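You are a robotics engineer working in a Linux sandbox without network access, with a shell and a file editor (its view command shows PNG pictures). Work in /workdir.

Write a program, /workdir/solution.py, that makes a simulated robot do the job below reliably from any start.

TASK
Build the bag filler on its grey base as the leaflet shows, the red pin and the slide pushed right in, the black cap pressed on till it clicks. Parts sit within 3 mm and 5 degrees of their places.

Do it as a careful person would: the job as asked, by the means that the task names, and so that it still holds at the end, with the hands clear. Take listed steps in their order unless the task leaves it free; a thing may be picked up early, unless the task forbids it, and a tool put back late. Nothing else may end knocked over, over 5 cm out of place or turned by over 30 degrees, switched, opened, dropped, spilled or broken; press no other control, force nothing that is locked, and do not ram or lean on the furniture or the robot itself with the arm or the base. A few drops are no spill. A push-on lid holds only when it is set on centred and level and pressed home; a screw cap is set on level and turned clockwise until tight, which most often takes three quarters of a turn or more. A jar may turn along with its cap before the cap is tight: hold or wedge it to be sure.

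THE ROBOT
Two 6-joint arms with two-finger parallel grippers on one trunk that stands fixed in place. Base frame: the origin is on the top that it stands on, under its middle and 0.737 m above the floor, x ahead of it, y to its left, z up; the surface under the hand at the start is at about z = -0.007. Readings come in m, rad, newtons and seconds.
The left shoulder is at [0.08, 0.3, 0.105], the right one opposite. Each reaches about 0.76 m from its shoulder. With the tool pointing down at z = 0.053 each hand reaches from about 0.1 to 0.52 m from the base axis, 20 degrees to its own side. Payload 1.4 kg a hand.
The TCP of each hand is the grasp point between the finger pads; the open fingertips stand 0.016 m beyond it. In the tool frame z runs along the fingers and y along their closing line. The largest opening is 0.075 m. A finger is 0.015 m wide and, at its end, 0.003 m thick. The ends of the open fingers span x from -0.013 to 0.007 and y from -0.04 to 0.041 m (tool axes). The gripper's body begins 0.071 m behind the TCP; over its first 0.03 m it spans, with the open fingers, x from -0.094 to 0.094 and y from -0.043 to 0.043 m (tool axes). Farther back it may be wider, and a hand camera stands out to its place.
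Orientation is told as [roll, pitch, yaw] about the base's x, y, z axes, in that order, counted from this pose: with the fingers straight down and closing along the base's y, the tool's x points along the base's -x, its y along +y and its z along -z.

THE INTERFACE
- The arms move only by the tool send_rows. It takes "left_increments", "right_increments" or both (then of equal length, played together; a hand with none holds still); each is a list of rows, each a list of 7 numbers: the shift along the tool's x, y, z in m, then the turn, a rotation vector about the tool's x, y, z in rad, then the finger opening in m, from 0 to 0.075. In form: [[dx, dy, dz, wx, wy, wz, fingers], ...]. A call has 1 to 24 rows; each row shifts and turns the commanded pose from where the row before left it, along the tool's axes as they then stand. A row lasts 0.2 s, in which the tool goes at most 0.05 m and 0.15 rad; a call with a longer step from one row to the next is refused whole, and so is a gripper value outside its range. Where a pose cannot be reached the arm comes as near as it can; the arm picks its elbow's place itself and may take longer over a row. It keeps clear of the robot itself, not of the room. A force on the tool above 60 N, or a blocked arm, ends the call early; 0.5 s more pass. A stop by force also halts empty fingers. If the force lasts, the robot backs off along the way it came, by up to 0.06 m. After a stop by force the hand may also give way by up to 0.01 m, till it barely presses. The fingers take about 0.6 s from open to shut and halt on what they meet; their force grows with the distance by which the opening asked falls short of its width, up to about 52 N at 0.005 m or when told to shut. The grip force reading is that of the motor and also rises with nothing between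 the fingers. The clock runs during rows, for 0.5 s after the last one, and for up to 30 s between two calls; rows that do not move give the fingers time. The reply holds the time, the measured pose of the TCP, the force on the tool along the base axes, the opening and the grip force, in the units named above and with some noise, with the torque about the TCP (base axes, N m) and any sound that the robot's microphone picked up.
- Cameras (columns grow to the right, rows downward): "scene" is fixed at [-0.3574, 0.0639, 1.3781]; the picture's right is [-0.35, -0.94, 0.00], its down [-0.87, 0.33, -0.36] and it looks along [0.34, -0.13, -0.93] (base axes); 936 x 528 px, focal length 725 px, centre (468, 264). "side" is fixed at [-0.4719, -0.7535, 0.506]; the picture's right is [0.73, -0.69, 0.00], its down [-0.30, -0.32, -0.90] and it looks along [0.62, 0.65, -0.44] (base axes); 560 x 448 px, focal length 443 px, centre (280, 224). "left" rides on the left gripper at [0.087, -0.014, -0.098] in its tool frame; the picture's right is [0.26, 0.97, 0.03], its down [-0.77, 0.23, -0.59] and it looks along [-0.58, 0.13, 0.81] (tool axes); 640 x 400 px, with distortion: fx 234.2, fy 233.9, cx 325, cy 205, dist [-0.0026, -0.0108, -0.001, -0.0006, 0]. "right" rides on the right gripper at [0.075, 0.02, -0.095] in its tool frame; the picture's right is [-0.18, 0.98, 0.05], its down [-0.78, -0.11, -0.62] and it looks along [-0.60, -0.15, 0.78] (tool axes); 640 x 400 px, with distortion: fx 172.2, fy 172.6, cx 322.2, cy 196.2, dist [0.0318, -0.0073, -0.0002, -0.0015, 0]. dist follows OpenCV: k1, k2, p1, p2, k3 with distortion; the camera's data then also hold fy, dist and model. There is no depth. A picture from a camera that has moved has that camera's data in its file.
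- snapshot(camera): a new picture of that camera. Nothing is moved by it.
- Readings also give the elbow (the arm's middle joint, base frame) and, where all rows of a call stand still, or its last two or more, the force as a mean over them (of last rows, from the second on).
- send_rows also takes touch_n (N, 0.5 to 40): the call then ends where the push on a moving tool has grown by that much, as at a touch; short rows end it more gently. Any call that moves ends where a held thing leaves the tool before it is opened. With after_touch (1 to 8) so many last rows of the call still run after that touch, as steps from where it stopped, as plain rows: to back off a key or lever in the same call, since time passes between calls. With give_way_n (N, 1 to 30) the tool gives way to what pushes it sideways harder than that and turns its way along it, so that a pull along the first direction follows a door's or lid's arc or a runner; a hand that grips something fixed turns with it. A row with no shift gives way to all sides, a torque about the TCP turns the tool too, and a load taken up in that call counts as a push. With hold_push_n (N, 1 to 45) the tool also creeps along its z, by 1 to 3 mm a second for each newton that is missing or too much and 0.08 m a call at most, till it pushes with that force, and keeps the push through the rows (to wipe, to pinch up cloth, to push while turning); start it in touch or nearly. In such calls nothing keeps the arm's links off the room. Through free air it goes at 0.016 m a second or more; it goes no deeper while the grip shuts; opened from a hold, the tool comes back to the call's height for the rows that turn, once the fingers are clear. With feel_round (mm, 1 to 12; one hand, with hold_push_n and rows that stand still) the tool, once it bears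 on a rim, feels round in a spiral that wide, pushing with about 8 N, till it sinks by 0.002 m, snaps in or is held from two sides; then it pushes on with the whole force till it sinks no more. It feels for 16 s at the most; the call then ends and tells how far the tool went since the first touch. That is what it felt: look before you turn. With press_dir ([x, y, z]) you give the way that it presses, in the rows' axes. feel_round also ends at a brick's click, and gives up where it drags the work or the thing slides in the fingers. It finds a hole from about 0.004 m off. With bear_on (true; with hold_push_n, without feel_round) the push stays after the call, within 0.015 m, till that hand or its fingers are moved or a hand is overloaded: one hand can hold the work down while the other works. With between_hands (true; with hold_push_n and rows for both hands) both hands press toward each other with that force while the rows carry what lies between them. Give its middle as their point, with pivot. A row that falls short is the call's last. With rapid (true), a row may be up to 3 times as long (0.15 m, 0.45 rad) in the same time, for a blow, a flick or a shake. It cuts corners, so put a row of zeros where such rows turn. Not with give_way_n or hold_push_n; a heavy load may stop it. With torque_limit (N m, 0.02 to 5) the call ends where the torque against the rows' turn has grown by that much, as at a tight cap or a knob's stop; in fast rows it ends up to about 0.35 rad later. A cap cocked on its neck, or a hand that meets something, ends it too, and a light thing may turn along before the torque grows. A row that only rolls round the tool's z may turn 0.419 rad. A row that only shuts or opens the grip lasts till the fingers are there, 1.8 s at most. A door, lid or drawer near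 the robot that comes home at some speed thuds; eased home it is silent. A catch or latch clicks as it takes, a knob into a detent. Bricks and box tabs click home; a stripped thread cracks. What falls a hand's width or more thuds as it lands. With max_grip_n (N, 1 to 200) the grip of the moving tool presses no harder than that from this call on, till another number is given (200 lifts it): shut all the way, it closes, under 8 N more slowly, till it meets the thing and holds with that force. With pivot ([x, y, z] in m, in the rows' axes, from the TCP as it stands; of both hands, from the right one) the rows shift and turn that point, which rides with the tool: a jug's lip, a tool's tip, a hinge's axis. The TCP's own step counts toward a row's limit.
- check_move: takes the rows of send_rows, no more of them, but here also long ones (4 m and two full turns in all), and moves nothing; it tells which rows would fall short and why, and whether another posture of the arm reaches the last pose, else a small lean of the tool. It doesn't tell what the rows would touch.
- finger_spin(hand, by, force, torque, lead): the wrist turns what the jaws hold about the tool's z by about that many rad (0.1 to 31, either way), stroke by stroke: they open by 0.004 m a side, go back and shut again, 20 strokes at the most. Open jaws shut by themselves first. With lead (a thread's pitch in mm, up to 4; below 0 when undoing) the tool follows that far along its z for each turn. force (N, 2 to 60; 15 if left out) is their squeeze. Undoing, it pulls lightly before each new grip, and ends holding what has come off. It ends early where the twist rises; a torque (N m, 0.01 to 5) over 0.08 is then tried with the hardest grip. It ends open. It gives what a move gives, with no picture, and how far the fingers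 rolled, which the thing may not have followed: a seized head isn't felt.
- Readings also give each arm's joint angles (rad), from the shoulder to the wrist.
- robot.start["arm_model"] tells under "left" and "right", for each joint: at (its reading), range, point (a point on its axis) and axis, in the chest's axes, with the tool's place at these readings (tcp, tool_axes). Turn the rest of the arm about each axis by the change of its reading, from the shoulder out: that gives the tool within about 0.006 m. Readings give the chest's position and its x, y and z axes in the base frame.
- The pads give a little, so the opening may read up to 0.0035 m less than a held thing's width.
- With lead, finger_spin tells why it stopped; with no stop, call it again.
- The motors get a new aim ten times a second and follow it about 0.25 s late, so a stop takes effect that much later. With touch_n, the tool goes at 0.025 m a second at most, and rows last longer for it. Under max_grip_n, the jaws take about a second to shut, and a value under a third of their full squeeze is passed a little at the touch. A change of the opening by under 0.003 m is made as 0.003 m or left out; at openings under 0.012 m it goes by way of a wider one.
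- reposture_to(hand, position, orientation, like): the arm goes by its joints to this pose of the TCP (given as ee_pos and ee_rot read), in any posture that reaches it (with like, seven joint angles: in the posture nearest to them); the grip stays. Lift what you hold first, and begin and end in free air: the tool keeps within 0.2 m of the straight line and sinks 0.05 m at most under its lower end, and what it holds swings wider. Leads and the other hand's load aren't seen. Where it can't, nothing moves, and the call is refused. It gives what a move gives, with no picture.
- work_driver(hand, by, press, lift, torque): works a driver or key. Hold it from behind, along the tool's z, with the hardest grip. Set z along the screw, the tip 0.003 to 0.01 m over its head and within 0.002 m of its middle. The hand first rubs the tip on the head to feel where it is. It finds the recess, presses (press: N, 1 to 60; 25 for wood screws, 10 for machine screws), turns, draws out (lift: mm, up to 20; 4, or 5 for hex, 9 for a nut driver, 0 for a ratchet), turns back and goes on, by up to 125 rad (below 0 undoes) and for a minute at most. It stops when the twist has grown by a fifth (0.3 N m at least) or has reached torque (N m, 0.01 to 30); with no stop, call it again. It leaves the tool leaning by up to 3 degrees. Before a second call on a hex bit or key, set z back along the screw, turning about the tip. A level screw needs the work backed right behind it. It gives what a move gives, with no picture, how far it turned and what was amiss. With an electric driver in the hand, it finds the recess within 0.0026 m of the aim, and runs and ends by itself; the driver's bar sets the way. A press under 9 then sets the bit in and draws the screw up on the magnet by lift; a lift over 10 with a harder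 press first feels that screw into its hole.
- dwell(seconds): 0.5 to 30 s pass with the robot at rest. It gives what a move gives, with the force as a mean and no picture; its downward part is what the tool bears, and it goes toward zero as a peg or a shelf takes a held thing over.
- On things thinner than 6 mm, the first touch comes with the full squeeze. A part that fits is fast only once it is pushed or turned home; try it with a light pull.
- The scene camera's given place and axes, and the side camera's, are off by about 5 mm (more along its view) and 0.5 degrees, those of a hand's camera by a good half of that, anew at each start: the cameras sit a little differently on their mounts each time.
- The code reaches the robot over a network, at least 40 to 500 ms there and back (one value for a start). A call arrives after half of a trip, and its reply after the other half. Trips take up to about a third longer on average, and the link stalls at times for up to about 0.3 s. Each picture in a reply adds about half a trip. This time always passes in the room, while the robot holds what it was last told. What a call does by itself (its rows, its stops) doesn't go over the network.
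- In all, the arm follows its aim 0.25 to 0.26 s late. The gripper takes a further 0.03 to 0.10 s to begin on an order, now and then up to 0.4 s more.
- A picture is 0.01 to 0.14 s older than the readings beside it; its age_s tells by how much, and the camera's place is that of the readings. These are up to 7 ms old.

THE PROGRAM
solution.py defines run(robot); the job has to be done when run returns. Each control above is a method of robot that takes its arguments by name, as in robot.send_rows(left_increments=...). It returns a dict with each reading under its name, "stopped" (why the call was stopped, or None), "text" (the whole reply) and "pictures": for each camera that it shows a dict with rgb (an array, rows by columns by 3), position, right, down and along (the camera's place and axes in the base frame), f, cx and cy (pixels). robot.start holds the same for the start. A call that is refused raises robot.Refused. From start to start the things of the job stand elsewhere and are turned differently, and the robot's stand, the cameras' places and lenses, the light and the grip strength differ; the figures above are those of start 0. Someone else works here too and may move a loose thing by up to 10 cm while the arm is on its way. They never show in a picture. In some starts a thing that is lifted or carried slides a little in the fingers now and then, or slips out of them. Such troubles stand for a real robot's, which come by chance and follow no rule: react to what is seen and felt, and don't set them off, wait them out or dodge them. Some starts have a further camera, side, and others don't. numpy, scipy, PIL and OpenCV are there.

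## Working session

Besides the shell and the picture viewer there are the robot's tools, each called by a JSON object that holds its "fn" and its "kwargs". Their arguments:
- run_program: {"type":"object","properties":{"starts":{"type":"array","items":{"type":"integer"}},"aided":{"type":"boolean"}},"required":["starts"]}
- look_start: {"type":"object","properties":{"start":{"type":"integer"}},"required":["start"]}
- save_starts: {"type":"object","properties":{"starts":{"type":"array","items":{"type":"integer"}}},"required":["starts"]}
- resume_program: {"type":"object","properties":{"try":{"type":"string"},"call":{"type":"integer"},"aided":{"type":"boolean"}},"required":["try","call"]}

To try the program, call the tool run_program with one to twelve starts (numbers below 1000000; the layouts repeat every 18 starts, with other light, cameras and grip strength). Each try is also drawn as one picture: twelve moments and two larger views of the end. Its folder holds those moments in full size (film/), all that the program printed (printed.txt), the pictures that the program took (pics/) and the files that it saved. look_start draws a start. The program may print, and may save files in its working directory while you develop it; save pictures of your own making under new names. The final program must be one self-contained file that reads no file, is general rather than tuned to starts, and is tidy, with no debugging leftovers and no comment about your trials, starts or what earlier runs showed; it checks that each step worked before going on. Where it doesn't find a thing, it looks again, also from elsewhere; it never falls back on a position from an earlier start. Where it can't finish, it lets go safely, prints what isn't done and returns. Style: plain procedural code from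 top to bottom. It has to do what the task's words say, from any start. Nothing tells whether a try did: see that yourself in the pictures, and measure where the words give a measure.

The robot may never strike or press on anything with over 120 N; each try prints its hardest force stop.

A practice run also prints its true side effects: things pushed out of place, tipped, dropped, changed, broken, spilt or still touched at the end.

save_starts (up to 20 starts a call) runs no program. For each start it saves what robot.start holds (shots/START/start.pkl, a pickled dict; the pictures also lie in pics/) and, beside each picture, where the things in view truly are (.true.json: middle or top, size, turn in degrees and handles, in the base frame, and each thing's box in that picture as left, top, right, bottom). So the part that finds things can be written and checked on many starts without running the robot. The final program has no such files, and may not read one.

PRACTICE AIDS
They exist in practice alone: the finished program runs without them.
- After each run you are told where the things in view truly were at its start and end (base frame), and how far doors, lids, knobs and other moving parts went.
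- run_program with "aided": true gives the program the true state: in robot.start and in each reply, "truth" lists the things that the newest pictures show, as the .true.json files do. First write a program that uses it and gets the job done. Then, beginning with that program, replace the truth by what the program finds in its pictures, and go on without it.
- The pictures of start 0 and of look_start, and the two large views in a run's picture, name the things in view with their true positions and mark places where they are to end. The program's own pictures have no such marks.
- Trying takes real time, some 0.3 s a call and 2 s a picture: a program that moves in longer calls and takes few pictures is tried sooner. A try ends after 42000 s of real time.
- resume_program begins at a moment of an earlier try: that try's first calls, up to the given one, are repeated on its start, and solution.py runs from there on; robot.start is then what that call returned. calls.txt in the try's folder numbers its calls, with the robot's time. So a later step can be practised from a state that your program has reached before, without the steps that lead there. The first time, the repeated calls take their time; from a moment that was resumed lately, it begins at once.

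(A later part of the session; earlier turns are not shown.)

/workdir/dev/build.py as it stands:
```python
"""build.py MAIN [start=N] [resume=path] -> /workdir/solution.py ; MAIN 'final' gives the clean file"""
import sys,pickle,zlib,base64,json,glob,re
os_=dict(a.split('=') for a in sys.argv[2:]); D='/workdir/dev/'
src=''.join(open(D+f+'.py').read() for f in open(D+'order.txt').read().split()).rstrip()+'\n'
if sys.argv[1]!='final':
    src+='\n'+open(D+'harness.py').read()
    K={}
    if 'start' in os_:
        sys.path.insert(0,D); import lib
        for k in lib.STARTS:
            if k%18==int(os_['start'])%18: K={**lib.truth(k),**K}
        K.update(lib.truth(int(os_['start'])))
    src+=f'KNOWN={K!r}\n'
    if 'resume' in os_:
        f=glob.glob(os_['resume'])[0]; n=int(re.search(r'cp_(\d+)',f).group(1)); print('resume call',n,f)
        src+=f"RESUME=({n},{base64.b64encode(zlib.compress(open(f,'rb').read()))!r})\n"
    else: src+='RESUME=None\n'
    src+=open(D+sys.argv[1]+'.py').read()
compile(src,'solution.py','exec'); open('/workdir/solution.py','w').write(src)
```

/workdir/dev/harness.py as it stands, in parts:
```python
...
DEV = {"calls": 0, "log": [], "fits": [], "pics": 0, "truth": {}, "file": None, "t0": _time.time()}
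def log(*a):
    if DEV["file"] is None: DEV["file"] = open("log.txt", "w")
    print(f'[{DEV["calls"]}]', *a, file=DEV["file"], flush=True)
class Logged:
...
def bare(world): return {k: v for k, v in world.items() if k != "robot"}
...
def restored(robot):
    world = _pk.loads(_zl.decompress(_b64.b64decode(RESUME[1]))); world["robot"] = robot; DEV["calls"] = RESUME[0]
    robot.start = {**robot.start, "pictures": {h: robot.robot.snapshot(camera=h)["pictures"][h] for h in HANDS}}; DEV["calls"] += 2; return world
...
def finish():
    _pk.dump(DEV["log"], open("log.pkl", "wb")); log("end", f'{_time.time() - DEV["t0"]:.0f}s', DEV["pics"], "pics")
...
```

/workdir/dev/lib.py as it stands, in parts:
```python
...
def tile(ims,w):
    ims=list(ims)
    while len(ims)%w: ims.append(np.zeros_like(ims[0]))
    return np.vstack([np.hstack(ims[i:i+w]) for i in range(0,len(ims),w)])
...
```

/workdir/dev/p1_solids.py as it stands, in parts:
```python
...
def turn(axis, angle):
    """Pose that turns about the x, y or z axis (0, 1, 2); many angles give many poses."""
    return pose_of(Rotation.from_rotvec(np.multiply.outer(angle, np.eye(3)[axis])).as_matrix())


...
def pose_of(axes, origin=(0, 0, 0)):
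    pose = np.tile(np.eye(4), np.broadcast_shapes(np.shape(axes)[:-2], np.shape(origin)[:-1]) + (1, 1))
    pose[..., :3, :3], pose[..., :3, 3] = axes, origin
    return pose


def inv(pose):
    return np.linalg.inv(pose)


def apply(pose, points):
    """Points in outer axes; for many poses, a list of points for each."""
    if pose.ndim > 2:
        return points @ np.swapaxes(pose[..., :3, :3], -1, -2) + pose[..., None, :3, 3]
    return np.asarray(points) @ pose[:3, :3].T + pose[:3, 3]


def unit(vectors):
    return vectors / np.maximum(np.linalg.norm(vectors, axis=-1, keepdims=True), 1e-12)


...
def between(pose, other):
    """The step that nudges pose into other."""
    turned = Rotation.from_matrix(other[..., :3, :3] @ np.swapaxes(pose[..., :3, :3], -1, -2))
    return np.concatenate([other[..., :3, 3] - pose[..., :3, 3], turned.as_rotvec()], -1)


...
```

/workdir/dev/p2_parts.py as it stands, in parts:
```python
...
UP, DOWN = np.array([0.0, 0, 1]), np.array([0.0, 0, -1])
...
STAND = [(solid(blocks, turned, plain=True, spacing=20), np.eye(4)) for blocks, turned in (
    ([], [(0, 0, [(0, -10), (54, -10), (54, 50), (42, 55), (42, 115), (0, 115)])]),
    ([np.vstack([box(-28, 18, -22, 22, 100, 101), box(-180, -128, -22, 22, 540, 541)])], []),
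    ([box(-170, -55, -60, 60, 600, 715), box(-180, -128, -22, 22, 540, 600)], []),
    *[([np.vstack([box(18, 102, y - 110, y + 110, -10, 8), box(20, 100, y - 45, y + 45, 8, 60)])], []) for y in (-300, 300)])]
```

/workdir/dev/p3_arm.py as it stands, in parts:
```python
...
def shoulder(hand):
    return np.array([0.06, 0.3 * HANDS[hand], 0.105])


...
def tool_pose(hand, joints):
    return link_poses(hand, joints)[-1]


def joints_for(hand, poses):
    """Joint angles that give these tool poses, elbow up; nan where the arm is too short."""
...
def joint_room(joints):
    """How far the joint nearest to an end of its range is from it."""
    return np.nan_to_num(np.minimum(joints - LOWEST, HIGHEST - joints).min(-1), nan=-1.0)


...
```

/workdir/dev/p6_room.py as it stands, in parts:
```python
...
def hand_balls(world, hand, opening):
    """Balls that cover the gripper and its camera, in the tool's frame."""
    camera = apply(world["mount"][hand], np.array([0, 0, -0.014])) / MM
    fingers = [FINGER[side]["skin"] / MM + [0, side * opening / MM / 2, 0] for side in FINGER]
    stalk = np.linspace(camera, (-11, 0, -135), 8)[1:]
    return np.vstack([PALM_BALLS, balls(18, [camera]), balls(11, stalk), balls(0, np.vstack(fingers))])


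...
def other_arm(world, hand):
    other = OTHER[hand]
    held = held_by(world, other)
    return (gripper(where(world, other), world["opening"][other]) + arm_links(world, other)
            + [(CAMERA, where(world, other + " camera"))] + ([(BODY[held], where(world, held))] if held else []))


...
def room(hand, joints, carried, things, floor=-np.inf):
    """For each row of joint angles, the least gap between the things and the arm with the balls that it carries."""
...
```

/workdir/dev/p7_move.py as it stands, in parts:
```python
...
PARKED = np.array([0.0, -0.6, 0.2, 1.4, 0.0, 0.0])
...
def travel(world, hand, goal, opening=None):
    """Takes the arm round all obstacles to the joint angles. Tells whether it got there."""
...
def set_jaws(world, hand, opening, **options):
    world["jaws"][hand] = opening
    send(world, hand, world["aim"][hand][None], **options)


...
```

{"fn": "run_program", "kwargs": {"starts": [0,1,9,15], "aided": true}}

```text
start 0: the program ran to its end; ended at 404 s after 179 calls; force stops 0; side effects: none; picture: runs/021_start0/film.png
truly, at the start (base frame, m): filler base middle [0.242, -0.124, 0.023], turned 76.0 degrees; spill dish middle [0.046, -0.147, 0.003], turned 15.0 degrees; filler column middle [0.049, 0.138, 0.077], turned -128.0 degrees; red locking pin middle [0.223, 0.253, 0.017], turned -96.0 degrees; filler head middle [0.339, 0.193, 0.033], turned 24.0 degrees; bag spout middle [-0.031, -0.45, 0.02], turned -32.0 degrees; portion slide middle [0.215, -0.292, 0.014], turned -145.0 degrees; slide cover middle [0.392, -0.024, 0.004], turned 1.0 degrees; cracker hopper middle [0.276, -0.45, 0.035], turned -26.0 degrees; hopper lid middle [0.335, -0.289, 0.007], turned -90.0 degrees; column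 cap middle [0.194, 0.131, 0.008], turned 12.0 degrees; filler parts board middle [0.313, 0.173, 0.008], turned -96.0 degrees; filler leaflet middle [0.541, -0.133, 0.126], turned -95.0 degrees; insulating bar middle [0.206, -0.556, -0.001], turned -3.0 degrees; black arm grip middle [0.372, -0.63, 0.001], turned -97.0 degrees; jaw cover middle [0.187, -0.627, -0.002], turned -6.0 degrees
truly, at the end (base frame, m): filler base middle [0.244, -0.124, 0.023], turned 75.0 degrees; spill dish middle [0.046, -0.147, 0.003], turned 15.0 degrees; filler column middle [0.049, 0.138, 0.077], turned -128.0 degrees; red locking pin middle [0.223, 0.253, 0.017], turned -96.0 degrees; filler head middle [0.339, 0.193, 0.033], turned 24.0 degrees; bag spout middle [-0.031, -0.45, 0.02], turned -32.0 degrees; portion slide middle [0.215, -0.292, 0.014], turned -145.0 degrees; slide cover middle [0.392, -0.024, 0.004], turned 1.0 degrees; cracker hopper middle [0.276, -0.45, 0.035], turned -26.0 degrees; hopper lid middle [0.335, -0.289, 0.007], turned -90.0 degrees; column cap middle [0.194, 0.131, 0.008], turned 12.0 degrees; insulating bar middle [0.206, -0.556, -0.001], turned -3.0 degrees; filler parts board middle [0.313, 0.173, 0.008], turned -96.0 degrees; jaw cover middle [0.187, -0.627, -0.002], turned -6.0 degrees; brass terminal nut middle [0.184, -0.696, -0.001], turned -44.0 degrees; brass terminal nut middle [0.094, -0.746, -0.001], turned -147.0 degrees
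not in place: dish, column, pin, head, cap, spout, slide, cover, hopper, lid

start 1: the program did not end by itself; ended at 981 s after 378 calls; force stops 0; side effects: none; picture: runs/021_start1/film.png
truly, at the start (base frame, m): filler base middle [0.248, 0.185, 0.021], turned -81.0 degrees; spill dish middle [0.39, 0.224, 0.001], turned -98.0 degrees; filler column middle [0.325, 0.657, 0.075], turned -163.0 degrees; red locking pin middle [0.153, 0.521, 0.015], turned -85.0 degrees; filler head middle [0.255, 0.429, 0.031], turned -120.0 degrees; bag spout middle [0.041, 0.107, 0.018], turned 58.0 degrees; portion slide middle [0.275, -0.023, 0.012], turned 12.0 degrees; slide cover middle [0.381, -0.039, 0.002], turned 176.0 degrees; cracker hopper middle [0.531, -0.109, 0.033], turned 123.0 degrees; hopper lid middle [0.417, 0.073, 0.005], turned -93.0 degrees; column cap middle [0.137, 0.401, 0.006], turned 10.0 degrees; jaw cover middle [0.36, -0.311, -0.004], turned 10.0 degrees; brass terminal nut middle [0.371, -0.362, -0.002], turned -82.0 degrees; insulating bar middle [0.389, -0.219, -0.003], turned 11.0 degrees; filler leaflet middle [0.567, 0.268, 0.124], turned -80.0 degrees; black arm grip middle [0.561, -0.245, 0.0], turned -81.0 degrees
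truly, at the end (base frame, m): filler base middle [0.244, 0.241, 0.021], turned -81.0 degrees; spill dish middle [0.206, 0.214, 0.013], turned -81.0 degrees; filler column middle [0.27, 0.3, 0.087], turned 99.0 degrees; red locking pin middle [0.038, 0.565, 0.0], turned -33.0 degrees; filler head middle [0.255, 0.43, 0.031], turned -121.0 degrees; bag spout middle [0.041, 0.107, 0.018], turned 58.0 degrees; portion slide middle [0.275, -0.023, 0.012], turned 12.0 degrees; slide cover middle [0.381, -0.039, 0.002], turned 176.0 degrees; cracker hopper middle [0.531, -0.109, 0.033], turned 123.0 degrees; hopper lid middle [0.417, 0.073, 0.005], turned -93.0 degrees; column cap middle [0.137, 0.402, 0.006], turned 10.0 degrees; filler parts board middle [0.258, 0.461, 0.006], turned -85.0 degrees; insulating bar middle [0.389, -0.219, -0.003], turned 11.0 degrees; jaw cover middle [0.36, -0.311, -0.004], turned 10.0 degrees; brass terminal nut middle [0.371, -0.362, -0.002], turned -82.0 degrees

start 9: the program ran to its end; ended at 613 s after 168 calls; force stops 0; side effects: none; picture: runs/021_start9/film.png
truly, at the start (base frame, m): filler base middle [0.245, 0.31, 0.023], turned -91.0 degrees; spill dish middle [0.191, 0.123, 0.003], turned -74.0 degrees; filler column middle [0.312, 0.617, 0.085], turned -105.0 degrees; red locking pin middle [0.166, 0.627, 0.017], turned -95.0 degrees; filler head middle [0.289, 0.447, 0.033], turned 72.0 degrees; bag spout middle [0.075, 0.124, 0.02], turned 120.0 degrees; portion slide middle [0.174, 0.016, 0.014], turned -90.0 degrees; slide cover middle [0.381, 0.373, 0.004], turned -179.0 degrees; cracker hopper middle [0.405, -0.044, 0.035], turned -154.0 degrees; hopper lid middle [0.372, 0.16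, 0.007], turned 68.0 degrees; column cap middle [0.068, 0.511, 0.0], turned -91.0 degrees; black arm grip middle [0.402, -0.205, 0.001], turned -91.0 degrees; filler leaflet middle [0.537, 0.387, 0.125], turned -88.0 degrees; heating element middle [0.387, -0.423, 0.015], turned -98.0 degrees; element board middle [0.387, -0.423, 0.005], turned -98.0 degrees; brass terminal nut middle [0.268, -0.265, -0.001], turned -134.0 degrees
truly, at the end (base frame, m): filler base middle [0.245, 0.31, 0.023], turned -91.0 degrees; spill dish middle [0.202, 0.291, 0.015], turned -90.0 degrees; filler column middle [0.28, 0.365, 0.089], turned -91.0 degrees; red locking pin middle [0.166, 0.627, 0.017], turned -95.0 degrees; filler head middle [0.289, 0.447, 0.033], turned 72.0 degrees; bag spout middle [0.075, 0.124, 0.02], turned 120.0 degrees; portion slide middle [0.174, 0.016, 0.014], turned -90.0 degrees; slide cover middle [0.381, 0.373, 0.004], turned -179.0 degrees; cracker hopper middle [0.405, -0.044, 0.035], turned -154.0 degrees; hopper lid middle [0.372, 0.16, 0.007], turned 68.0 degrees; column cap middle [0.068, 0.511, 0.0], turned -91.0 degrees; insulating bar middle [0.248, -0.15, -0.001], turned -1.0 degrees; jaw cover middle [0.239, -0.217, -0.002], turned 10.0 degrees; brass terminal nut middle [0.268, -0.265, -0.001], turned -134.0 degrees; brass terminal nut middle [0.186, -0.313, -0.001], turned -45.0 degrees; black arm grip middle [0.402, -0.205, 0.001], turned -91.0 degrees
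not in place: pin, head, cap, spout, slide, cover, hopper, lid

start 15: the program ran to its end; ended at 648 s after 177 calls; force stops 0; side effects: none; picture: runs/021_start15/film.png
truly, at the start (base frame, m): filler base middle [0.304, 0.033, 0.025], turned -173.0 degrees; spill dish middle [0.46, 0.066, 0.005], turned -84.0 degrees; filler column middle [0.558, 0.34, 0.079], turned -141.0 degrees; red locking pin middle [0.165, 0.334, 0.019], turned -74.0 degrees; filler head middle [0.271, 0.296, 0.035], turned -88.0 degrees; bag spout middle [0.34, -0.089, 0.022], turned 28.0 degrees; portion slide middle [0.332, -0.286, 0.016], turned -173.0 degrees; slide cover middle [0.157, -0.129, 0.006], turned -168.0 degrees; cracker hopper middle [0.585, -0.199, 0.037], turned -168.0 degrees; hopper lid middle [0.467, -0.097, 0.009], turned -77.0 degrees; column cap middle [0.089, 0.14, 0.002], turned -2.0 degrees; insulating bar middle [0.373, -0.394, 0.001], turned 41.0 degrees; filler parts board middle [0.279, 0.293, 0.01], turned -74.0 degrees; black arm grip middle [0.556, -0.372, 0.004], turned -40.0 degrees; jaw cover middle [0.411, -0.479, 0.0], turned 12.0 degrees; brass terminal nut middle [0.453, -0.547, 0.002], turned -119.0 degrees
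truly, at the end (base frame, m): filler base middle [0.304, 0.033, 0.025], turned -173.0 degrees; spill dish middle [0.279, 0.073, 0.017], turned 7.0 degrees; filler column middle [0.363, 0.005, 0.091], turned -173.0 degrees; red locking pin middle [0.164, 0.338, 0.019], turned -74.0 degrees; filler head middle [0.272, 0.3, 0.035], turned -88.0 degrees; bag spout middle [0.34, -0.089, 0.022], turned 28.0 degrees; portion slide middle [0.332, -0.286, 0.016], turned -173.0 degrees; slide cover middle [0.157, -0.129, 0.006], turned -168.0 degrees; cracker hopper middle [0.585, -0.199, 0.037], turned -168.0 degrees; hopper lid middle [0.467, -0.097, 0.009], turned -77.0 degrees; column cap middle [0.089, 0.14, 0.002], turned -2.0 degrees; filler parts board middle [0.28, 0.297, 0.01], turned -75.0 degrees
not in place: pin, head, cap, spout, slide, cover, hopper, lid
```

```bash
cd /workdir/runs; tail -qn1 021*/log.txt
```

```text
[179] end 447s 57 pics
[378]  see l378 pin 63 65 moved [-2.8 -4.2 0.1 -1.7 1.0 0.1] err [-14.7 4.9 -0.5] yaw 2.6 tilt 92.2/90
[177] end 2116s 69 pics
[168] end 2259s 72 pics
```

```bash
cd /workdir/runs; cut -c1-170 021_start0/log.txt | sed -n '14,60p'; echo; cat 021_start1/printed.txt; grep -v " see " 021_start1/log.txt | cut -c1-170 | sed -n '14,200p'; tail -3 021_start1/calls.txt | cut -c1-300
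```

```text
[28]  see r22 head+++++ 77 moved [-0.1 0.1 0.0 0.0 0.0 0.0] err [6.3 1.3 -2.8] yaw -0.1 tilt 0.5/0
[28]  see l25 head+++++ 79 moved [-0.3 0.1 0.1 0.0 0.0 0.1] err [6.0 1.5 -2.8] yaw -0.1 tilt 0.5/0
[28]  see r27 head+++++ 80 moved [-0.3 -0.5 0.2 0.0 0.0 -0.1] err [5.7 0.9 -2.6] yaw -0.2 tilt 0.5/0
[28]  find base 1.08 12s [246.4 -125.3 -8.3]
[28]  find slide 1.08 14s [216.4 -288.3 -8.4]
[28]  find cover 1.11 12s [398.0 -24.7 -8.3]
[28]  find dish 1.04 8s [198.5 -53.0 3.8]
[28]  find column 0.88 13s [53.2 139.9 -8.0]
[28]  find cap 1.29 4s [198.2 132.9 -0.5]
[28]  find pin 0.90 2s [202.2 258.0 17.3]
[30]  see r30 column 66 68 moved [-0.1 0.2 0.0 0.1 0.2 0.2] err [4.8 2.2 -1.2] yaw -0.8 tilt 0.3/0
[33]  see l33 base 68 65 65 moved [1.2 1.5 0.6 0.2 -0.1 -0.0] err [5.8 0.3 -0.5] yaw -0.4 tilt 0.3/0
[35]  see l35 base 72 73 73 moved [-0.1 0.4 0.3 -0.0 -0.0 0.0] err [5.7 0.7 -0.2] yaw -0.4 tilt 0.3/0
[38]  see r38 base 67 67 67 moved [-0.8 -0.2 0.4 -0.0 0.1 -0.1] err [4.9 0.5 0.2] yaw -0.5 tilt 0.3/0
[40]  see r40 base 71 70 71 moved [-0.2 -0.0 0.0 -0.0 0.0 0.0] err [4.8 0.5 0.2] yaw -0.4 tilt 0.4/0
[40] survey [] [array([-0.9, 0.1, -0.4, -1.2, 2.4, 0.0]), array([-0.4, 0.0, -0.4, -0.3, 1.0, 0.1])] -7.268347784055405
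[40] == checkpoint dish 184s
[43]  see r43 dish 36 62 moved [1.3 -16.9 -3.7 0.4 0.9 -0.3] err [154.2 76.5 8.0] yaw -29.4 tilt 1.0/0
[43] dish ('right', 'cost', np.float64(0.5678876536234154), 'spots', 0, array([0.0, 0.0, 23.0]), array([0.0, 0.0, -1.0]), array([0.0, 1.0, 0.0]))
[46]  see r46 dish 57 57 moved [1.2 -2.6 -1.5 0.3 0.7 0.1] err [155.5 73.9 6.5] yaw -29.3 tilt 1.8/0
[48]  see r48 dish 53 53 moved [0.1 -0.6 0.1 -0.3 0.3 0.1] err [155.6 73.4 6.6] yaw -29.2 tilt 2.0/0
[58]  see r58 dish 64 65 moved [0.2 -0.4 -0.4 -0.0 -0.2 0.0] err [155.8 73.0 6.1] yaw -29.2 tilt 1.8/0
[58] dish ('right', 'cost', np.float64(1.3697512807036578), 'spots', 0, array([-0.0, -0.0, 26.0]), array([0.0, 0.0, -1.0]), array([0.0, -1.0, 0.0]))
[61]  see r61 dish 62 62 moved [-0.3 -0.1 -0.6 0.1 0.4 0.0] err [155.6 72.9 5.6] yaw -29.2 tilt 2.2/0
[63]  see r63 dish 58 60 moved [0.3 -0.3 0.3 -0.1 -0.1 -0.0] err [155.9 72.5 5.9] yaw -29.2 tilt 2.1/0
[72]  see r72 dish 58 63 moved [-0.3 -0.2 -0.8 -0.2 -1.6 -0.0] err [155.4 72.4 5.0] yaw -29.2 tilt 0.5/0
[72] dish ('right', 'cost', np.float64(1.4450653611538546), 'spots', 0, array([-0.0, -0.0, 26.0]), array([0.0, 0.0, -1.0]), array([0.0, -1.0, 0.0]))
[75]  see r75 dish 62 63 moved [0.3 -0.2 -0.4 -0.1 -0.1 0.0] err [155.6 72.2 4.6] yaw -29.2 tilt 0.4/0
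[77]  see r77 dish 58 59 moved [-0.0 -0.1 -0.3 0.1 0.1 -0.0] err [155.6 72.0 4.3] yaw -29.2 tilt 0.6/0
[88]  see r88 dish 62 63 moved [-0.0 0.2 0.0 0.0 0.0 -0.0] err [155.6 72.2 4.3] yaw -29.2 tilt 0.6/0
[88] dish ('right', 'cost', np.float64(1.935667402132291), 'spots', 0, array([2.1, -0.0, 25.9]), array([-0.1, -0.0, -1.0]), array([0.0, -1.0, 0.0]))
[91]  see r91 dish 60 61 moved [0.3 0.1 -0.2 0.0 0.1 0.0] err [155.9 72.3 4.1] yaw -29.2 tilt 0.6/0
[93]  see r93 dish 57 59 moved [0.2 0.1 -0.4 0.1 0.0 0.0] err [156.1 72.4 3.7] yaw -29.2 tilt 0.7/0
[103]  see r103 dish 63 63 moved [0.0 0.3 -0.0 0.0 -0.0 -0.0] err [156.1 72.7 3.7] yaw -29.2 tilt 0.7/0
[103] dish ('right', 'cost', np.float64(2.378387916391171), 'spots', 0, array([2.1, 0.0, 25.9]), array([0.1, 0.0, -1.0]), array([0.0, 1.0, 0.0]))
[106]  see r106 dish 60 61 moved [0.2 0.0 -0.1 0.0 0.1 0.0] err [156.4 72.7 3.5] yaw -29.2 tilt 0.8/0
[108]  see r108 dish 58 59 moved [0.1 0.0 -0.3 0.1 -0.0 0.0] err [156.5 72.7 3.3] yaw -29.2 tilt 0.8/0
[118]  see r118 dish 50 57 moved [-7.0 1.1 0.3 -0.3 -0.4 0.0] err [149.4 73.9 3.6] yaw -29.1 tilt 0.3/0
[118] dish ('right', 'cost', np.float64(2.046785369618574), 'spots', 0, array([-0.0, -0.0, 26.0]), array([0.0, 0.0, -1.0]), array([0.0, -1.0, 0.0]))
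[121]  see r121 dish 63 64 moved [3.2 -1.7 -0.9 -0.3 -0.6 -0.2] err [152.5 72.2 2.7] yaw -29.3 tilt 0.5/0
[123]  see r123 dish 59 60 moved [0.5 -0.6 -0.5 0.2 -0.0 0.0] err [153.0 71.6 2.2] yaw -29.3 tilt 0.5/0
[134]  see r134 dish 63 63 moved [1.3 -0.1 0.4 -0.1 -0.2 -0.2] err [154.3 71.5 2.6] yaw -29.5 tilt 0.7/0
[134] dish ('right', 'cost', np.float64(2.4023195082633766), 'spots', 0, array([-2.1, 0.0, 25.9]), array([-0.1, 0.0, -1.0]), array([0.0, 1.0, 0.0]))
[137]  see r137 dish 65 65 moved [0.6 0.1 0.1 0.0 -0.1 -0.0] err [154.8 71.5 2.6] yaw -29.5 tilt 0.8/0
[139]  see r139 dish 59 59 moved [0.0 -0.3 -0.2 0.0 0.1 -0.0] err [154.9 71.2 2.4] yaw -29.5 tilt 0.7/0
[150]  see r150 dish 66 66 moved [0.4 0.5 0.3 0.0 -0.0 -0.0] err [155.3 71.7 2.7] yaw -29.5 tilt 0.7/0
[150] dish ('right', 'cost', np.float64(2.674266257287999), 'spots', 0, array([-22.0, 0.0, 26.0]), array([0.0, 0.0, -1.0]), array([0.0, 1.0, 0.0]))

[40] survey [] [array([0.8, 0.0, 0.3, 1.0, 0.5, 4.6]), array([0.9, -0.5, -0.5, -1.2, -0.7, -1.1])] -10.474041457121691
[40] == checkpoint dish 180s
[43] dish ('left', 'cost', np.float64(0.4726028380677554), 'spots', 0, array([0.0, 0.0, 23.0]), array([0.0, 0.0, -1.0]), array([0.0, 1.0, 0.0]))
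[63]  hover [1.4 1.6 10.6 2.8 -2.7 -0.1]
[64]  touch [3.5 1.7 5.5 3.2 -3.2 0.2]
[65]  drag  [0.6 -0.2 5.7 3.4 -3.3 0.3]
[66]  erect [-1.9 -0.8 2.8 -0.1 0.4 -0.1]
[67]  push  [-1.0 -0.4 2.5 0.4 -0.1 -0.0] [1.9, -0.4, 4.4]
[68]  relax [-0.8 -0.7 2.6 0.3 -0.0 -0.2]
[75]  hover [-1.8 1.9 9.9 3.0 2.5 -0.0]
[76]  touch [-0.2 2.4 5.3 3.7 2.4 -0.2]
[77]  drag  [1.2 1.1 5.9 3.5 2.7 -0.2]
[78]  erect [0.6 0.5 4.7 0.6 -0.1 0.1]
[79]  push  [0.2 1.0 4.0 0.8 -0.2 -0.1] [-0.1, -1.1, 7.4]
[80]  relax [0.0 1.0 4.3 0.8 -0.1 -0.1]
[86]  hover [1.7 -1.9 10.7 -2.6 -3.0 0.2]
[87]  touch [1.8 -0.3 4.6 -2.3 -3.0 0.4]
[88]  drag  [0.8 1.3 4.6 -2.3 -3.2 0.0]
[89]  erect [0.5 3.2 7.0 0.8 0.2 0.2]
[90]  push  [1.4 0.2 6.2 0.2 -0.2 0.2] [1.7, 0.8, 6.5]
[91]  relax [1.3 0.1 6.4 0.0 -0.2 0.2]
[95]     send_rows {} right hand out of reach, approached as far as the arm can: row 3 (row 3: the arm would meet the other arm; short by 0.019 m and 0.07 rad)
[99]  hover [-2.6 -1.4 10.7 -2.9 3.0 -0.1]
[100]  touch [-0.8 -0.4 6.5 -2.0 2.5 -0.0]
[101]  drag  [5.6 5.1 5.9 -1.3 1.8 0.0]
[102]  erect [4.9 5.4 6.2 1.9 -1.4 -0.0]
[103]  push  [1.0 2.4 5.0 0.9 -0.3 0.2] [0.6, -1.5, 4.8]
[104]  push  [1.3 2.4 4.1 1.1 -0.4 0.0] [0.9, -2.4, 7.3]
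[105]  relax [1.6 2.3 4.4 1.1 -0.4 -0.1]
[109]     send_rows {} right hand out of reach, approached as far as the arm can: row 8 (row 8: the arm would meet the other arm; short by 0.013 m and 0.052 rad)
[110]     send_rows {} right hand out of reach, approached as far as the arm can: row 1 (row 1: the arm would meet the other arm; short by 0.025 m and 0.087 rad)
[111]     send_rows {} right hand out of reach, approached as far as the arm can: row 1 (row 1: the arm would meet the other arm; short by 0.026 m and 0.087 rad)
[113]  hover [1.4 1.2 10.0 2.7 -2.9 0.0]
[114]  touch [1.0 4.3 4.0 4.1 -2.6 0.2]
[115]  drag  [0.1 3.0 4.5 4.0 -3.0 -0.2]
[116]  erect [0.1 1.7 4.5 0.7 0.2 0.0]
[117]  push  [0.6 2.1 4.0 0.8 -0.2 0.2] [0.6, 0.2, 7.2]
[118]  relax [0.3 2.6 3.9 0.8 -0.2 0.3]
[119]     send_rows {} left hand out of reach, approached as far as the arm can: row 3 (row 3: the arm would meet the other arm; short by 0.008 m and 0.0 rad)
[119] set down
[132] dish ('left', 'cost', np.float64(0.36364303798518727), 'spots', 0, array([0.0, 0.0, 23.0]), array([0.0, 0.0, -1.0]), array([0.0, 1.0, 0.0]))
[151]  hover [3.0 1.5 10.2 2.6 -3.1 -0.6]
[152]  touch [2.6 2.3 5.5 3.3 -3.2 0.1]
[153]  drag  [0.4 -0.6 5.8 3.3 -3.2 0.4]
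[154]  erect [0.5 -0.3 6.4 0.1 -0.2 0.2]
[155]  push  [0.1 -0.1 5.0 0.4 -0.4 0.1] [2.7, -0.4, 6.5]
[156]  push  [-0.1 -0.0 4.4 0.4 -0.4 0.4] [1.1, -0.1, 9.3]
[157]  relax [-0.3 0.0 4.7 0.5 -0.4 0.5]
[164]  hover [-2.0 1.0 10.6 2.8 2.7 -0.0]
[165]  touch [1.1 4.0 3.9 3.8 2.0 0.0]
[166]  drag  [2.1 3.0 4.6 4.1 2.8 -0.2]
[167]  erect [1.3 1.9 4.2 0.7 -0.1 0.0]
[168]  push  [0.8 3.0 4.0 1.0 0.1 0.0] [1.5, -1.4, 5.1]
[169]  relax [0.8 3.3 4.1 1.1 0.2 0.0]
[175]  hover [1.2 -1.6 10.8 -3.0 -2.6 0.2]
[176]  touch [2.8 1.0 4.6 -1.4 -3.0 0.1]
[177]  drag  [0.2 3.5 4.7 -1.4 -2.9 -0.1]
[178]  erect [0.8 3.2 5.7 1.6 0.0 -0.1]
[179]  push  [1.5 2.1 5.0 1.2 -0.2 0.0] [0.4, 0.4, 6.6]
[180]  relax [2.6 2.2 5.2 1.6 -0.3 0.1]
[184]     send_rows {} right hand out of reach, approached as far as the arm can: row 7 (row 7: the arm would meet the other arm; short by 0.017 m and 0.052 rad)
[188]  hover [-1.3 -1.5 11.7 -2.8 2.5 0.1]
[189]  touch [0.2 -0.6 2.7 -2.1 2.4 -0.1]
[190]  drag  [1.1 -0.0 2.7 -2.5 2.3 -0.2]
[191]  erect [1.6 0.2 -0.7 0.5 -0.9 -0.3]
[192]  push  [1.4 -0.1 -0.4 0.4 -0.3 -0.3] [2.1, -0.4, 0.5]
[193]  relax [1.6 -0.2 -0.4 0.4 -0.3 -0.3]
[198] let go True [-0.1 0.9 0.6 -1.5 0.0 0.1] 0.42993951827397947
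[198] let go True [-0.1 0.9 0.6 -1.5 0.0 0.1] 0.42993951827397947
[198] == checkpoint column 596s
[203]  hole True
[203] column ('left', 'cost', np.float64(2.3452145165760294), 'spots', 0, array([69.9, 0.0, 119.9]), array([0.0, -0.5, -0.8]), array([1.0, 0.0, 0.0]))
[224]  hover [2.4 4.4 54.9 4.6 -4.4 -0.0]
[225]  touch [2.7 7.7 48.7 5.7 -4.3 0.4]
[226]  drag  [-1.7 1.7 47.6 4.5 -4.0 0.3]
[227]  erect [-1.0 1.4 42.0 -0.4 0.9 0.4]
[228]  push  [-0.7 3.2 15.5 0.9 0.2 -0.0] [0.8, 0.1, 2.6]
[229]  push  [-1.1 2.9 0.8 0.8 0.3 -0.1] [0.3, 4.3, 3.8]
[230]  relax [-1.2 3.1 0.9 0.8 0.4 -0.2]
[235] let go True [0.1 0.5 0.6 0.2 -0.2 0.1] 0.2833529063813803
[235] let go True [0.1 0.5 0.6 0.2 -0.2 0.1] 0.2833529063813803
[235] == checkpoint pin 688s
[238] pin ('left', 'cost', np.float64(4.09100442445747), 'spots', 0, array([2.7, 0.0, 9.8]), array([-0.0, 0.9, 0.4]), array([-1.0, -0.0, -0.0]))
[252]     send_rows {} left hand out of reach, approached as far as the arm can: row 1 (row 1: the arm would meet the robot's body; short by 0.009 m and 0.087 rad)
[253]     send_rows {} left hand out of reach, approached as far as the arm can: row 1 (row 1: the arm would meet the robot's body; short by 0.009 m and 0.087 rad)
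[254]     send_rows {} left hand out of reach, approached as far as the arm can: row 1 (row 1: the arm would meet the robot's body; short by 0.01 m and 0.087 rad)
[254] not brought
[254] set down
[268] pin ('left', 'cost', np.float64(4.121018041099696), 'spots', 0, array([2.7, 0.0, 9.8]), array([-0.0, 0.9, 0.4]), array([-1.0, -0.0, -0.0]))
[281]     send_rows {} left hand out of reach, approached as far as the arm can: row 1 (row 1: the arm would meet the robot's body; short by 0.012 m and 0.122 rad)
[282]     send_rows {} left hand out of reach, approached as far as the arm can: row 1 (row 1: the arm would meet the robot's body; short by 0.014 m and 0.122 rad)
[283]     send_rows {} left hand out of reach, approached as far as the arm can: row 1 (row 1: the arm would meet the robot's body; short by 0.013 m and 0.122 rad)
[283] not brought
[283] set down
[297]  find pin 0.94 1s [17.3 554.3 -8.5]
[300]  find pin 0.82 1s [17.0 553.8 -7.8]
[302] pin None
[306]  find pin 0.72 1s [17.1 554.1 -8.7]
[309] pin None
[312] pin None
[316]  find pin 0.79 3s [13.6 546.9 4.2]
[318] pin ('left', 'cost', np.float64(5.439638260931007), 'spots', 0, array([5.5, 0.0, 8.6]), array([-0.0, 0.9, 0.4]), array([-1.0, -0.0, -0.0]))
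[333]     send_rows {} left hand out of reach, approached as far as the arm can: row 2 (row 2: the arm would meet the robot's body; short by 0.01 m and 0.07 rad)
[334]     send_rows {} left hand out of reach, approached as far as the arm can: row 1 (row 1: the arm would meet the robot's body; short by 0.012 m and 0.07 rad)
[335]     send_rows {} left hand out of reach, approached as far as the arm can: row 1 (row 1: the arm would meet the robot's body; short by 0.011 m and 0.07 rad)
[335] not brought
[335] set down
[349] pin ('left', 'cost', np.float64(7.61855415571465), 'spots', 0, array([2.7, 0.0, 9.8]), array([-0.0, 0.9, 0.4]), array([-1.0, -0.0, -0.0]))
[363]     send_rows {} left hand out of reach, approached as far as the arm can: row 1 (row 1: the arm would meet the robot's body; short by 0.014 m and 0.122 rad)
[364]     send_rows {} left hand out of reach, approached as far as the arm can: row 1 (row 1: the arm would meet the robot's body; short by 0.014 m and 0.122 rad)
[365]     send_rows {} left hand out of reach, approached as far as the arm can: row 1 (row 1: the arm would meet the robot's body; short by 0.015 m and 0.122 rad)
[365] not brought
[365] set down
376 976.3 s snapshot
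377 981.1 s send_rows
378 981.2 s snapshot
```

```bash
cd /workdir/runs; for s in 9 15; do grep -v " see \| push\| erect\| drag" 021_start$s/log.txt | cut -c1-210 | sed -n '14,60p'; done; free -m; ls -la --time-style=full-iso 021_start*/film.png 021_start1/log.txt
```

```text
[33]  find base 1.03 8s [242.6 312.7 -6.8]
[46] survey [] [array([0.2, 0.0, -0.1, 0.7, 0.2, 2.8]), array([0.1, -0.1, -0.6, 1.2, -0.4, 2.0])] -5.7441833301377
[46] == checkpoint dish 200s
[49] dish ('left', 'cost', np.float64(0.5110569374050558), 'spots', 0, array([-0.0, -0.0, 23.0]), array([0.0, 0.0, -1.0]), array([0.0, -1.0, 0.0]))
[68]  hover [1.6 1.6 10.5 2.9 -3.0 -0.3]
[69]  touch [2.1 2.1 3.7 3.5 -3.0 0.1]
[73]  relax [0.4 -1.1 0.2 -0.3 -0.0 0.0]
[78] let go True [-0.5 -2.8 0.4 -0.8 -1.0 0.3] 1.0219415933671616
[81] let go True [0.7 -0.6 1.1 -1.0 1.2 0.8] 0.5529961203183776
[81] == checkpoint column 279s
[86]  hole True
[86] column ('left', 'cost', np.float64(3.539699627093896), 'spots', 1, array([53.7, 0.0, 128.6]), array([0.4, 0.0, -0.9]), array([0.0, 1.0, 0.0]))
[96] set down
[110]  hole True
[110] column ('left', 'cost', np.float64(0.407430302837174), 'spots', 0, array([69.9, 0.0, 119.9]), array([-0.0, 0.5, -0.8]), array([-1.0, -0.0, 0.0]))
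[128]  hover [-2.7 3.3 53.8 4.3 4.2 0.0]
[129]  touch [-1.9 5.4 50.1 5.4 4.7 0.1]
[134]  relax [-1.2 0.0 1.1 0.3 0.3 0.5]
[139] let go True [-0.3 0.1 1.0 -0.1 0.1 0.7] 0.4846813061574265
[139] let go True [-0.3 0.1 1.0 -0.1 0.1 0.7] 0.4846813061574265
[139] == checkpoint pin 413s
[142] pin None
[145] pin None
[148] pin None
[151] pin None
[154] pin None
[157] pin None
[160] pin None
[163] pin None
[166] pin None
[168] == checkpoint end 2259s
[168] end 2259s 72 pics
[40] survey [] [array([2.0, 0.7, -0.1, 0.8, -1.2, 1.1]), array([1.3, -0.4, -0.3, -2.9, -0.5, -2.9])] -5.344131621682034
[40] == checkpoint dish 181s
[43] dish ('left', 'cost', np.float64(1.226223192792317), 'spots', 0, array([2.1, 0.0, 22.9]), array([0.1, 0.0, -1.0]), array([0.0, 1.0, 0.0]))
[63]  hover [-2.4 2.8 11.0 3.0 3.1 0.2]
[64]  touch [-0.3 2.9 4.7 3.3 3.0 -0.4]
[68]  relax [1.1 -0.1 0.1 0.2 -0.0 -0.2]
[73] let go True [0.6 -1.6 0.2 -0.4 1.1 -0.0] 0.6008045854260377
[73] let go True [0.6 -1.6 0.2 -0.4 1.1 -0.0] 0.6008045854260377
[73] == checkpoint column 260s
[78]  hole True
[78] column ('left', 'cost', np.float64(2.647263516173576), 'spots', 0, array([84.8, 0.0, 109.1]), array([0.6, 0.0, -0.8]), array([0.0, 1.0, 0.0]))
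[101]  hover [-1.7 2.1 53.3 4.1 3.9 -0.1]
[102]  touch [-5.2 6.3 51.0 5.3 5.2 0.1]
[109]  relax [1.4 5.0 2.1 0.9 0.3 -0.2]
[114] let go True [0.6 0.4 0.7 0.2 -0.6 -0.4] 0.3645178551339237
[114] let go True [0.6 0.4 0.7 0.2 -0.6 -0.4] 0.3645178551339237
[114] == checkpoint pin 380s
[117] pin None
[120] pin None
[123] pin None
[126] pin None
[129] pin ('left', 'cost', np.float64(9.028017663240705), 'spots', 1, array([5.9, 0.0, 10.2]), array([-0.0, 1.0, 0.1]), array([-1.0, -0.0, -0.0]))
[139]     send_rows {} left hand out of reach, approached as far as the arm can: row 2 (row 2: the arm would meet the robot's body; short by 0.005 m and 0.0 rad)
[149]  find pin 0.90 0s [137.9 327.8 20.7]
[151] pin None
[154] pin None
[157] pin ('left', 'cost', np.float64(11.481554701634623), 'spots', 1, array([3.0, 0.0, 10.6]), array([-0.0, 1.0, 0.1]), array([-1.0, -0.0, -0.0]))
[166]     send_rows {} left hand out of reach, approached as far as the arm can: row 2 (row 2: the arm would meet the robot's body; short by 0.009 m and 0.0 rad)
[175] pin ('right', 'cost', np.float64(10.389838613496432), 'spots', 1, array([3.0, 0.0, 10.6]), array([-0.0, 1.0, 0.1]), array([-1.0, -0.0, -0.0]))
[177] == checkpoint end 2116s
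[177] end 2116s 69 pics
               total        used        free      shared  buff/cache   available
Mem:            3984         320        3386          13         498        3664
Swap:              0           0           0
-rw-r--r-- 1 agent agent 1361435 1970-01-01 00:00:00.000000000 +0000 021_start0/film.png
-rw-r--r-- 1 agent agent 1427087 1970-01-01 00:00:00.000000000 +0000 021_start1/film.png
-rw-r--r-- 1 agent agent   19192 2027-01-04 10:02:41.661894118 +0000 021_start1/log.txt
-rw-r--r-- 1 agent agent 1333165 1970-01-01 00:00:00.000000000 +0000 021_start15/film.png
-rw-r--r-- 1 agent agent 1451650 1970-01-01 00:00:00.000000000 +0000 021_start9/film.png
```

```bash
cd /workdir/dev; dmesg 2>/dev/null | tail -3 | cut -c1-200
cat > m7.py <<'E'
import re
def run(robot):
    robot = Logged(robot); DEV['nopics']=1; DEV['quiet']=1; out=[]
    try:
        w = restored(robot); travel(w,'right',PARKED); travel(w,'left',PARKED); d=np.random.default_rng(1)
        for h,N,ql in (('left',500,None),('right',200,None),('right',130,[-.9,.2,-.2,1.2,.2,.5]),('right',130,[-.7,.3,-.3,1.1,-.5,-1.4]),('right',100,[-1.1,.0,-.1,1.0,.7,1.6])):
            if ql is not None: travel(w,'right',PARKED+[-.3,0,0,0,0,0]); log(travel(w,'left',np.array(ql),.04))
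            W=d.uniform([0,0,0,.7,-1.1,-1.9],[0,0,0,2.5,1.1,1.9],(20000,6))
            if h=='right': W[:,0]=1.4 if ql is None else .9; W[:,3]-=.5
            a=d.uniform(-1.2,1.2,len(W)); O=np.c_[np.cos(a),np.sin(a),0*a]; P=shoulder('left')*[1,1,0]+np.outer(d.uniform(.01,.13,len(W)),UP)
            if h=='right' and ql is None: O=O@turn(2,.4)[:3,:3]
            if ql is not None: O=unit(d.normal([0,-.8,0],[1,1,.4],(len(W),3))); P=apply(w['read']['left'],np.array([0,0,-.08]))+d.normal(0,.05,(len(W),3))
            car=hand_balls(w,h,.03); things=STAND[3:]+(other_arm(w,h) if h=='right' else []); q0=joints_for(h,w['aim'][h]); n=0
            for A,p,o in zip(tool_pose(h,W)[:,:3,:3],P,O):
                T=pose_of(np.tile(A,(100,1,1)),p+np.outer(np.arange(100)[::-1]*.003,o)); J=joints_for(h,T); ok=joint_room(J)>.03
                if ok.sum()<20: continue
                m=room(h,np.nan_to_num(J),car,things); k=np.argmax(m<.036)
                if k==0 or k>80 or not ok[k:k+20].all(): continue
                if room(h,J[k:k+20],car,STAND[:3]).min()<.0 and h=='right': continue
                poses=np.concatenate([tool_pose(h,np.linspace(q0,J[k],4))[:-1],T[k:k+20]])
                rows=np.c_[between(np.eye(4),inv(poses[:-1])@poses[1:]),np.full(22,.03)]
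                if n==0: set_jaws(w,h,.03)
                try: t=robot.check_move(**{h+'_increments':rows.tolist()})['text']
                except robot.Refused as e: t='REFUSED '+str(e)
                out.append((h,J[k:k+20],t,joints_for('left',w['read']['left']),dict(w['opening']))); n+=1
                if n>=N: break
    except Exception:
        import traceback; log(traceback.format_exc())
    _pk.dump((bare(w),out),open('self.pkl','wb')); DEV['log']=[]; finish()
E
python3 build.py m7 resume='../runs/018*/cp_*dish.pkl'; awk -F'[][]' '($2>=43 && $2<=198)' ../runs/021_start1/log.txt | grep " see " | grep -B1 ",l" | cut -c1-150 | grep -v "^--"
```

```text
resume call 40 ../runs/018_start3/cp_0040_dish.pkl
[61]  see r61 base 59 58 56 moved [0.1 0.1 0.2 0.0 0.0 0.2] err [-3.9 3.9 0.3] yaw 1.4 tilt 0.4/0
[61]  see r61,l59 dish 66/74 67/78 58/35 55/51 moved [-1.2 1.5 2.1 1.1 1.2 -0.1] err [-3.2 3.3 0.5] yaw 1.0 tilt 2.1/1
[73]  see r73 base 56 60 61 moved [0.2 0.1 0.1 0.0 -0.0 0.0] err [-4.2 4.1 0.3] yaw 1.4 tilt 0.5/0
[73]  see r73,l71 dish 65/72 70/68 57/35 60/35 moved [-0.0 -0.1 -0.7 -0.5 0.3 -0.2] err [-3.6 3.5 0.3] yaw 0.9 tilt 1.0/1
[85]  see r85 base 57 59 60 moved [0.1 0.0 0.1 0.0 -0.0 0.0] err [-4.4 4.3 0.3] yaw 1.4 tilt 0.5/0
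[85]  see r85,l83 dish 63/76 64/76 62/35 62/38 moved [-0.1 -0.2 0.1 -0.8 -0.1 0.1] err [-3.6 4.1 0.4] yaw 0.9 tilt 1.1/1
[97]  see r97 base 48 49 48 moved [5.6 4.2 0.0 0.0 0.0 0.2] err [1.0 8.5 0.2] yaw 1.6 tilt 0.5/0
[97]  see r97,l94 dish 67/80 69/79 58/41 59/51 moved [0.1 -0.1 0.3 0.9 -0.0 0.1] err [-3.7 4.5 1.1] yaw 1.6 tilt 1.4/2
[149]  see r149 base 48 50 50 moved [-7.9 -4.1 0.0 0.0 -0.0 -0.1] err [-12.5 1.2 0.5] yaw 1.5 tilt 0.5/0
[149]  see r149,l147 dish 74/77 74/74 74/74 66/56 moved [0.3 -0.8 0.3 -0.3 0.0 -0.0] err [-3.4 4.7 1.4] yaw 0.9 tilt 0.3/1
[162]  see r162 base 49 54 54 moved [-0.1 0.2 -0.1 0.0 0.0 -0.1] err [-5.2 4.8 1.0] yaw 1.4 tilt 0.5/0
[162]  see r162,l160 dish 71/79 74/79 56/55 59/56 moved [0.3 -1.4 0.0 0.4 -0.1 0.7] err [-4.0 3.3 1.3] yaw 0.9 tilt 1.1/1
[174]  see r174 base 50 57 56 moved [6.2 3.9 0.0 0.0 0.0 0.5] err [1.2 8.4 1.1] yaw 2.0 tilt 0.5/0
[174]  see r174,l172 dish 72/76 73/75 61/52 65/51 moved [0.2 -0.4 0.0 -0.3 -0.2 0.2] err [-3.1 3.6 1.7] yaw 1.4 tilt 0.6/1
[186]  see r186 base 61 60 61 moved [0.0 0.1 0.0 0.0 0.0 0.1] err [-3.0 5.4 1.0] yaw 2.0 tilt 0.5/0
[186]  see r186,l183 dish 63/78 70/75 63/57 63/57 moved [-0.3 0.5 -0.8 0.8 0.2 -0.1] err [-2.6 4.3 -0.8] yaw 1.8 tilt 1.1/2
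```

{"fn": "resume_program", "kwargs": {"try": "018_start3", "call": 40}}

```text
start 3: the program ran to its end; ended at 450 s after 1076 calls; force stops 0; side effects: none; picture: runs/022_start3/film.png
truly, at the start (base frame, m): filler base middle [0.336, 0.051, 0.026], turned -99.0 degrees; spill dish middle [0.475, 0.08, 0.006], turned 85.0 degrees; filler column middle [0.385, 0.192, 0.08], turned -10.0 degrees; red locking pin middle [0.343, 0.396, 0.02], turned -99.0 degrees; filler head middle [0.404, 0.304, 0.036], turned -107.0 degrees; bag spout middle [0.215, -0.066, 0.023], turned -173.0 degrees; portion slide middle [0.31, -0.226, 0.017], turned 154.0 degrees; slide cover middle [0.109, 0.057, 0.007], turned -90.0 degrees; cracker hopper middle [0.543, -0.255, 0.038], turned 113.0 degrees; hopper lid middle [0.452, -0.117, 0.01], turned -101.0 degrees; column cap middle [0.261, 0.393, 0.003], turned -97.0 degrees; filler parts board middle [0.43, 0.312, 0.011], turned -99.0 degrees; insulating bar middle [0.288, -0.4, 0.002], turned 5.0 degrees; black arm grip middle [0.443, -0.461, 0.004], turned -127.0 degrees; jaw cover middle [0.192, -0.468, 0.001], turned -21.0 degrees; brass terminal nut middle [0.243, -0.569, 0.002], turned -61.0 degrees
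truly, at the end (base frame, m): filler base middle [0.336, 0.051, 0.026], turned -99.0 degrees; spill dish middle [0.475, 0.08, 0.006], turned 85.0 degrees; filler column middle [0.385, 0.192, 0.08], turned -10.0 degrees; red locking pin middle [0.343, 0.396, 0.02], turned -99.0 degrees; filler head middle [0.404, 0.304, 0.036], turned -107.0 degrees; bag spout middle [0.215, -0.066, 0.023], turned -173.0 degrees; portion slide middle [0.31, -0.226, 0.017], turned 154.0 degrees; slide cover middle [0.109, 0.057, 0.007], turned -90.0 degrees; cracker hopper middle [0.543, -0.255, 0.038], turned 113.0 degrees; hopper lid middle [0.452, -0.117, 0.01], turned -101.0 degrees; column cap middle [0.261, 0.393, 0.003], turned -97.0 degrees; insulating bar middle [0.288, -0.4, 0.002], turned 5.0 degrees; jaw cover middle [0.192, -0.468, 0.001], turned -21.0 degrees; brass terminal nut middle [0.169, -0.547, 0.002], turned -81.0 degrees; brass terminal nut middle [0.243, -0.569, 0.002], turned -61.0 degrees; black arm grip middle [0.443, -0.461, 0.004], turned -127.0 degrees
```

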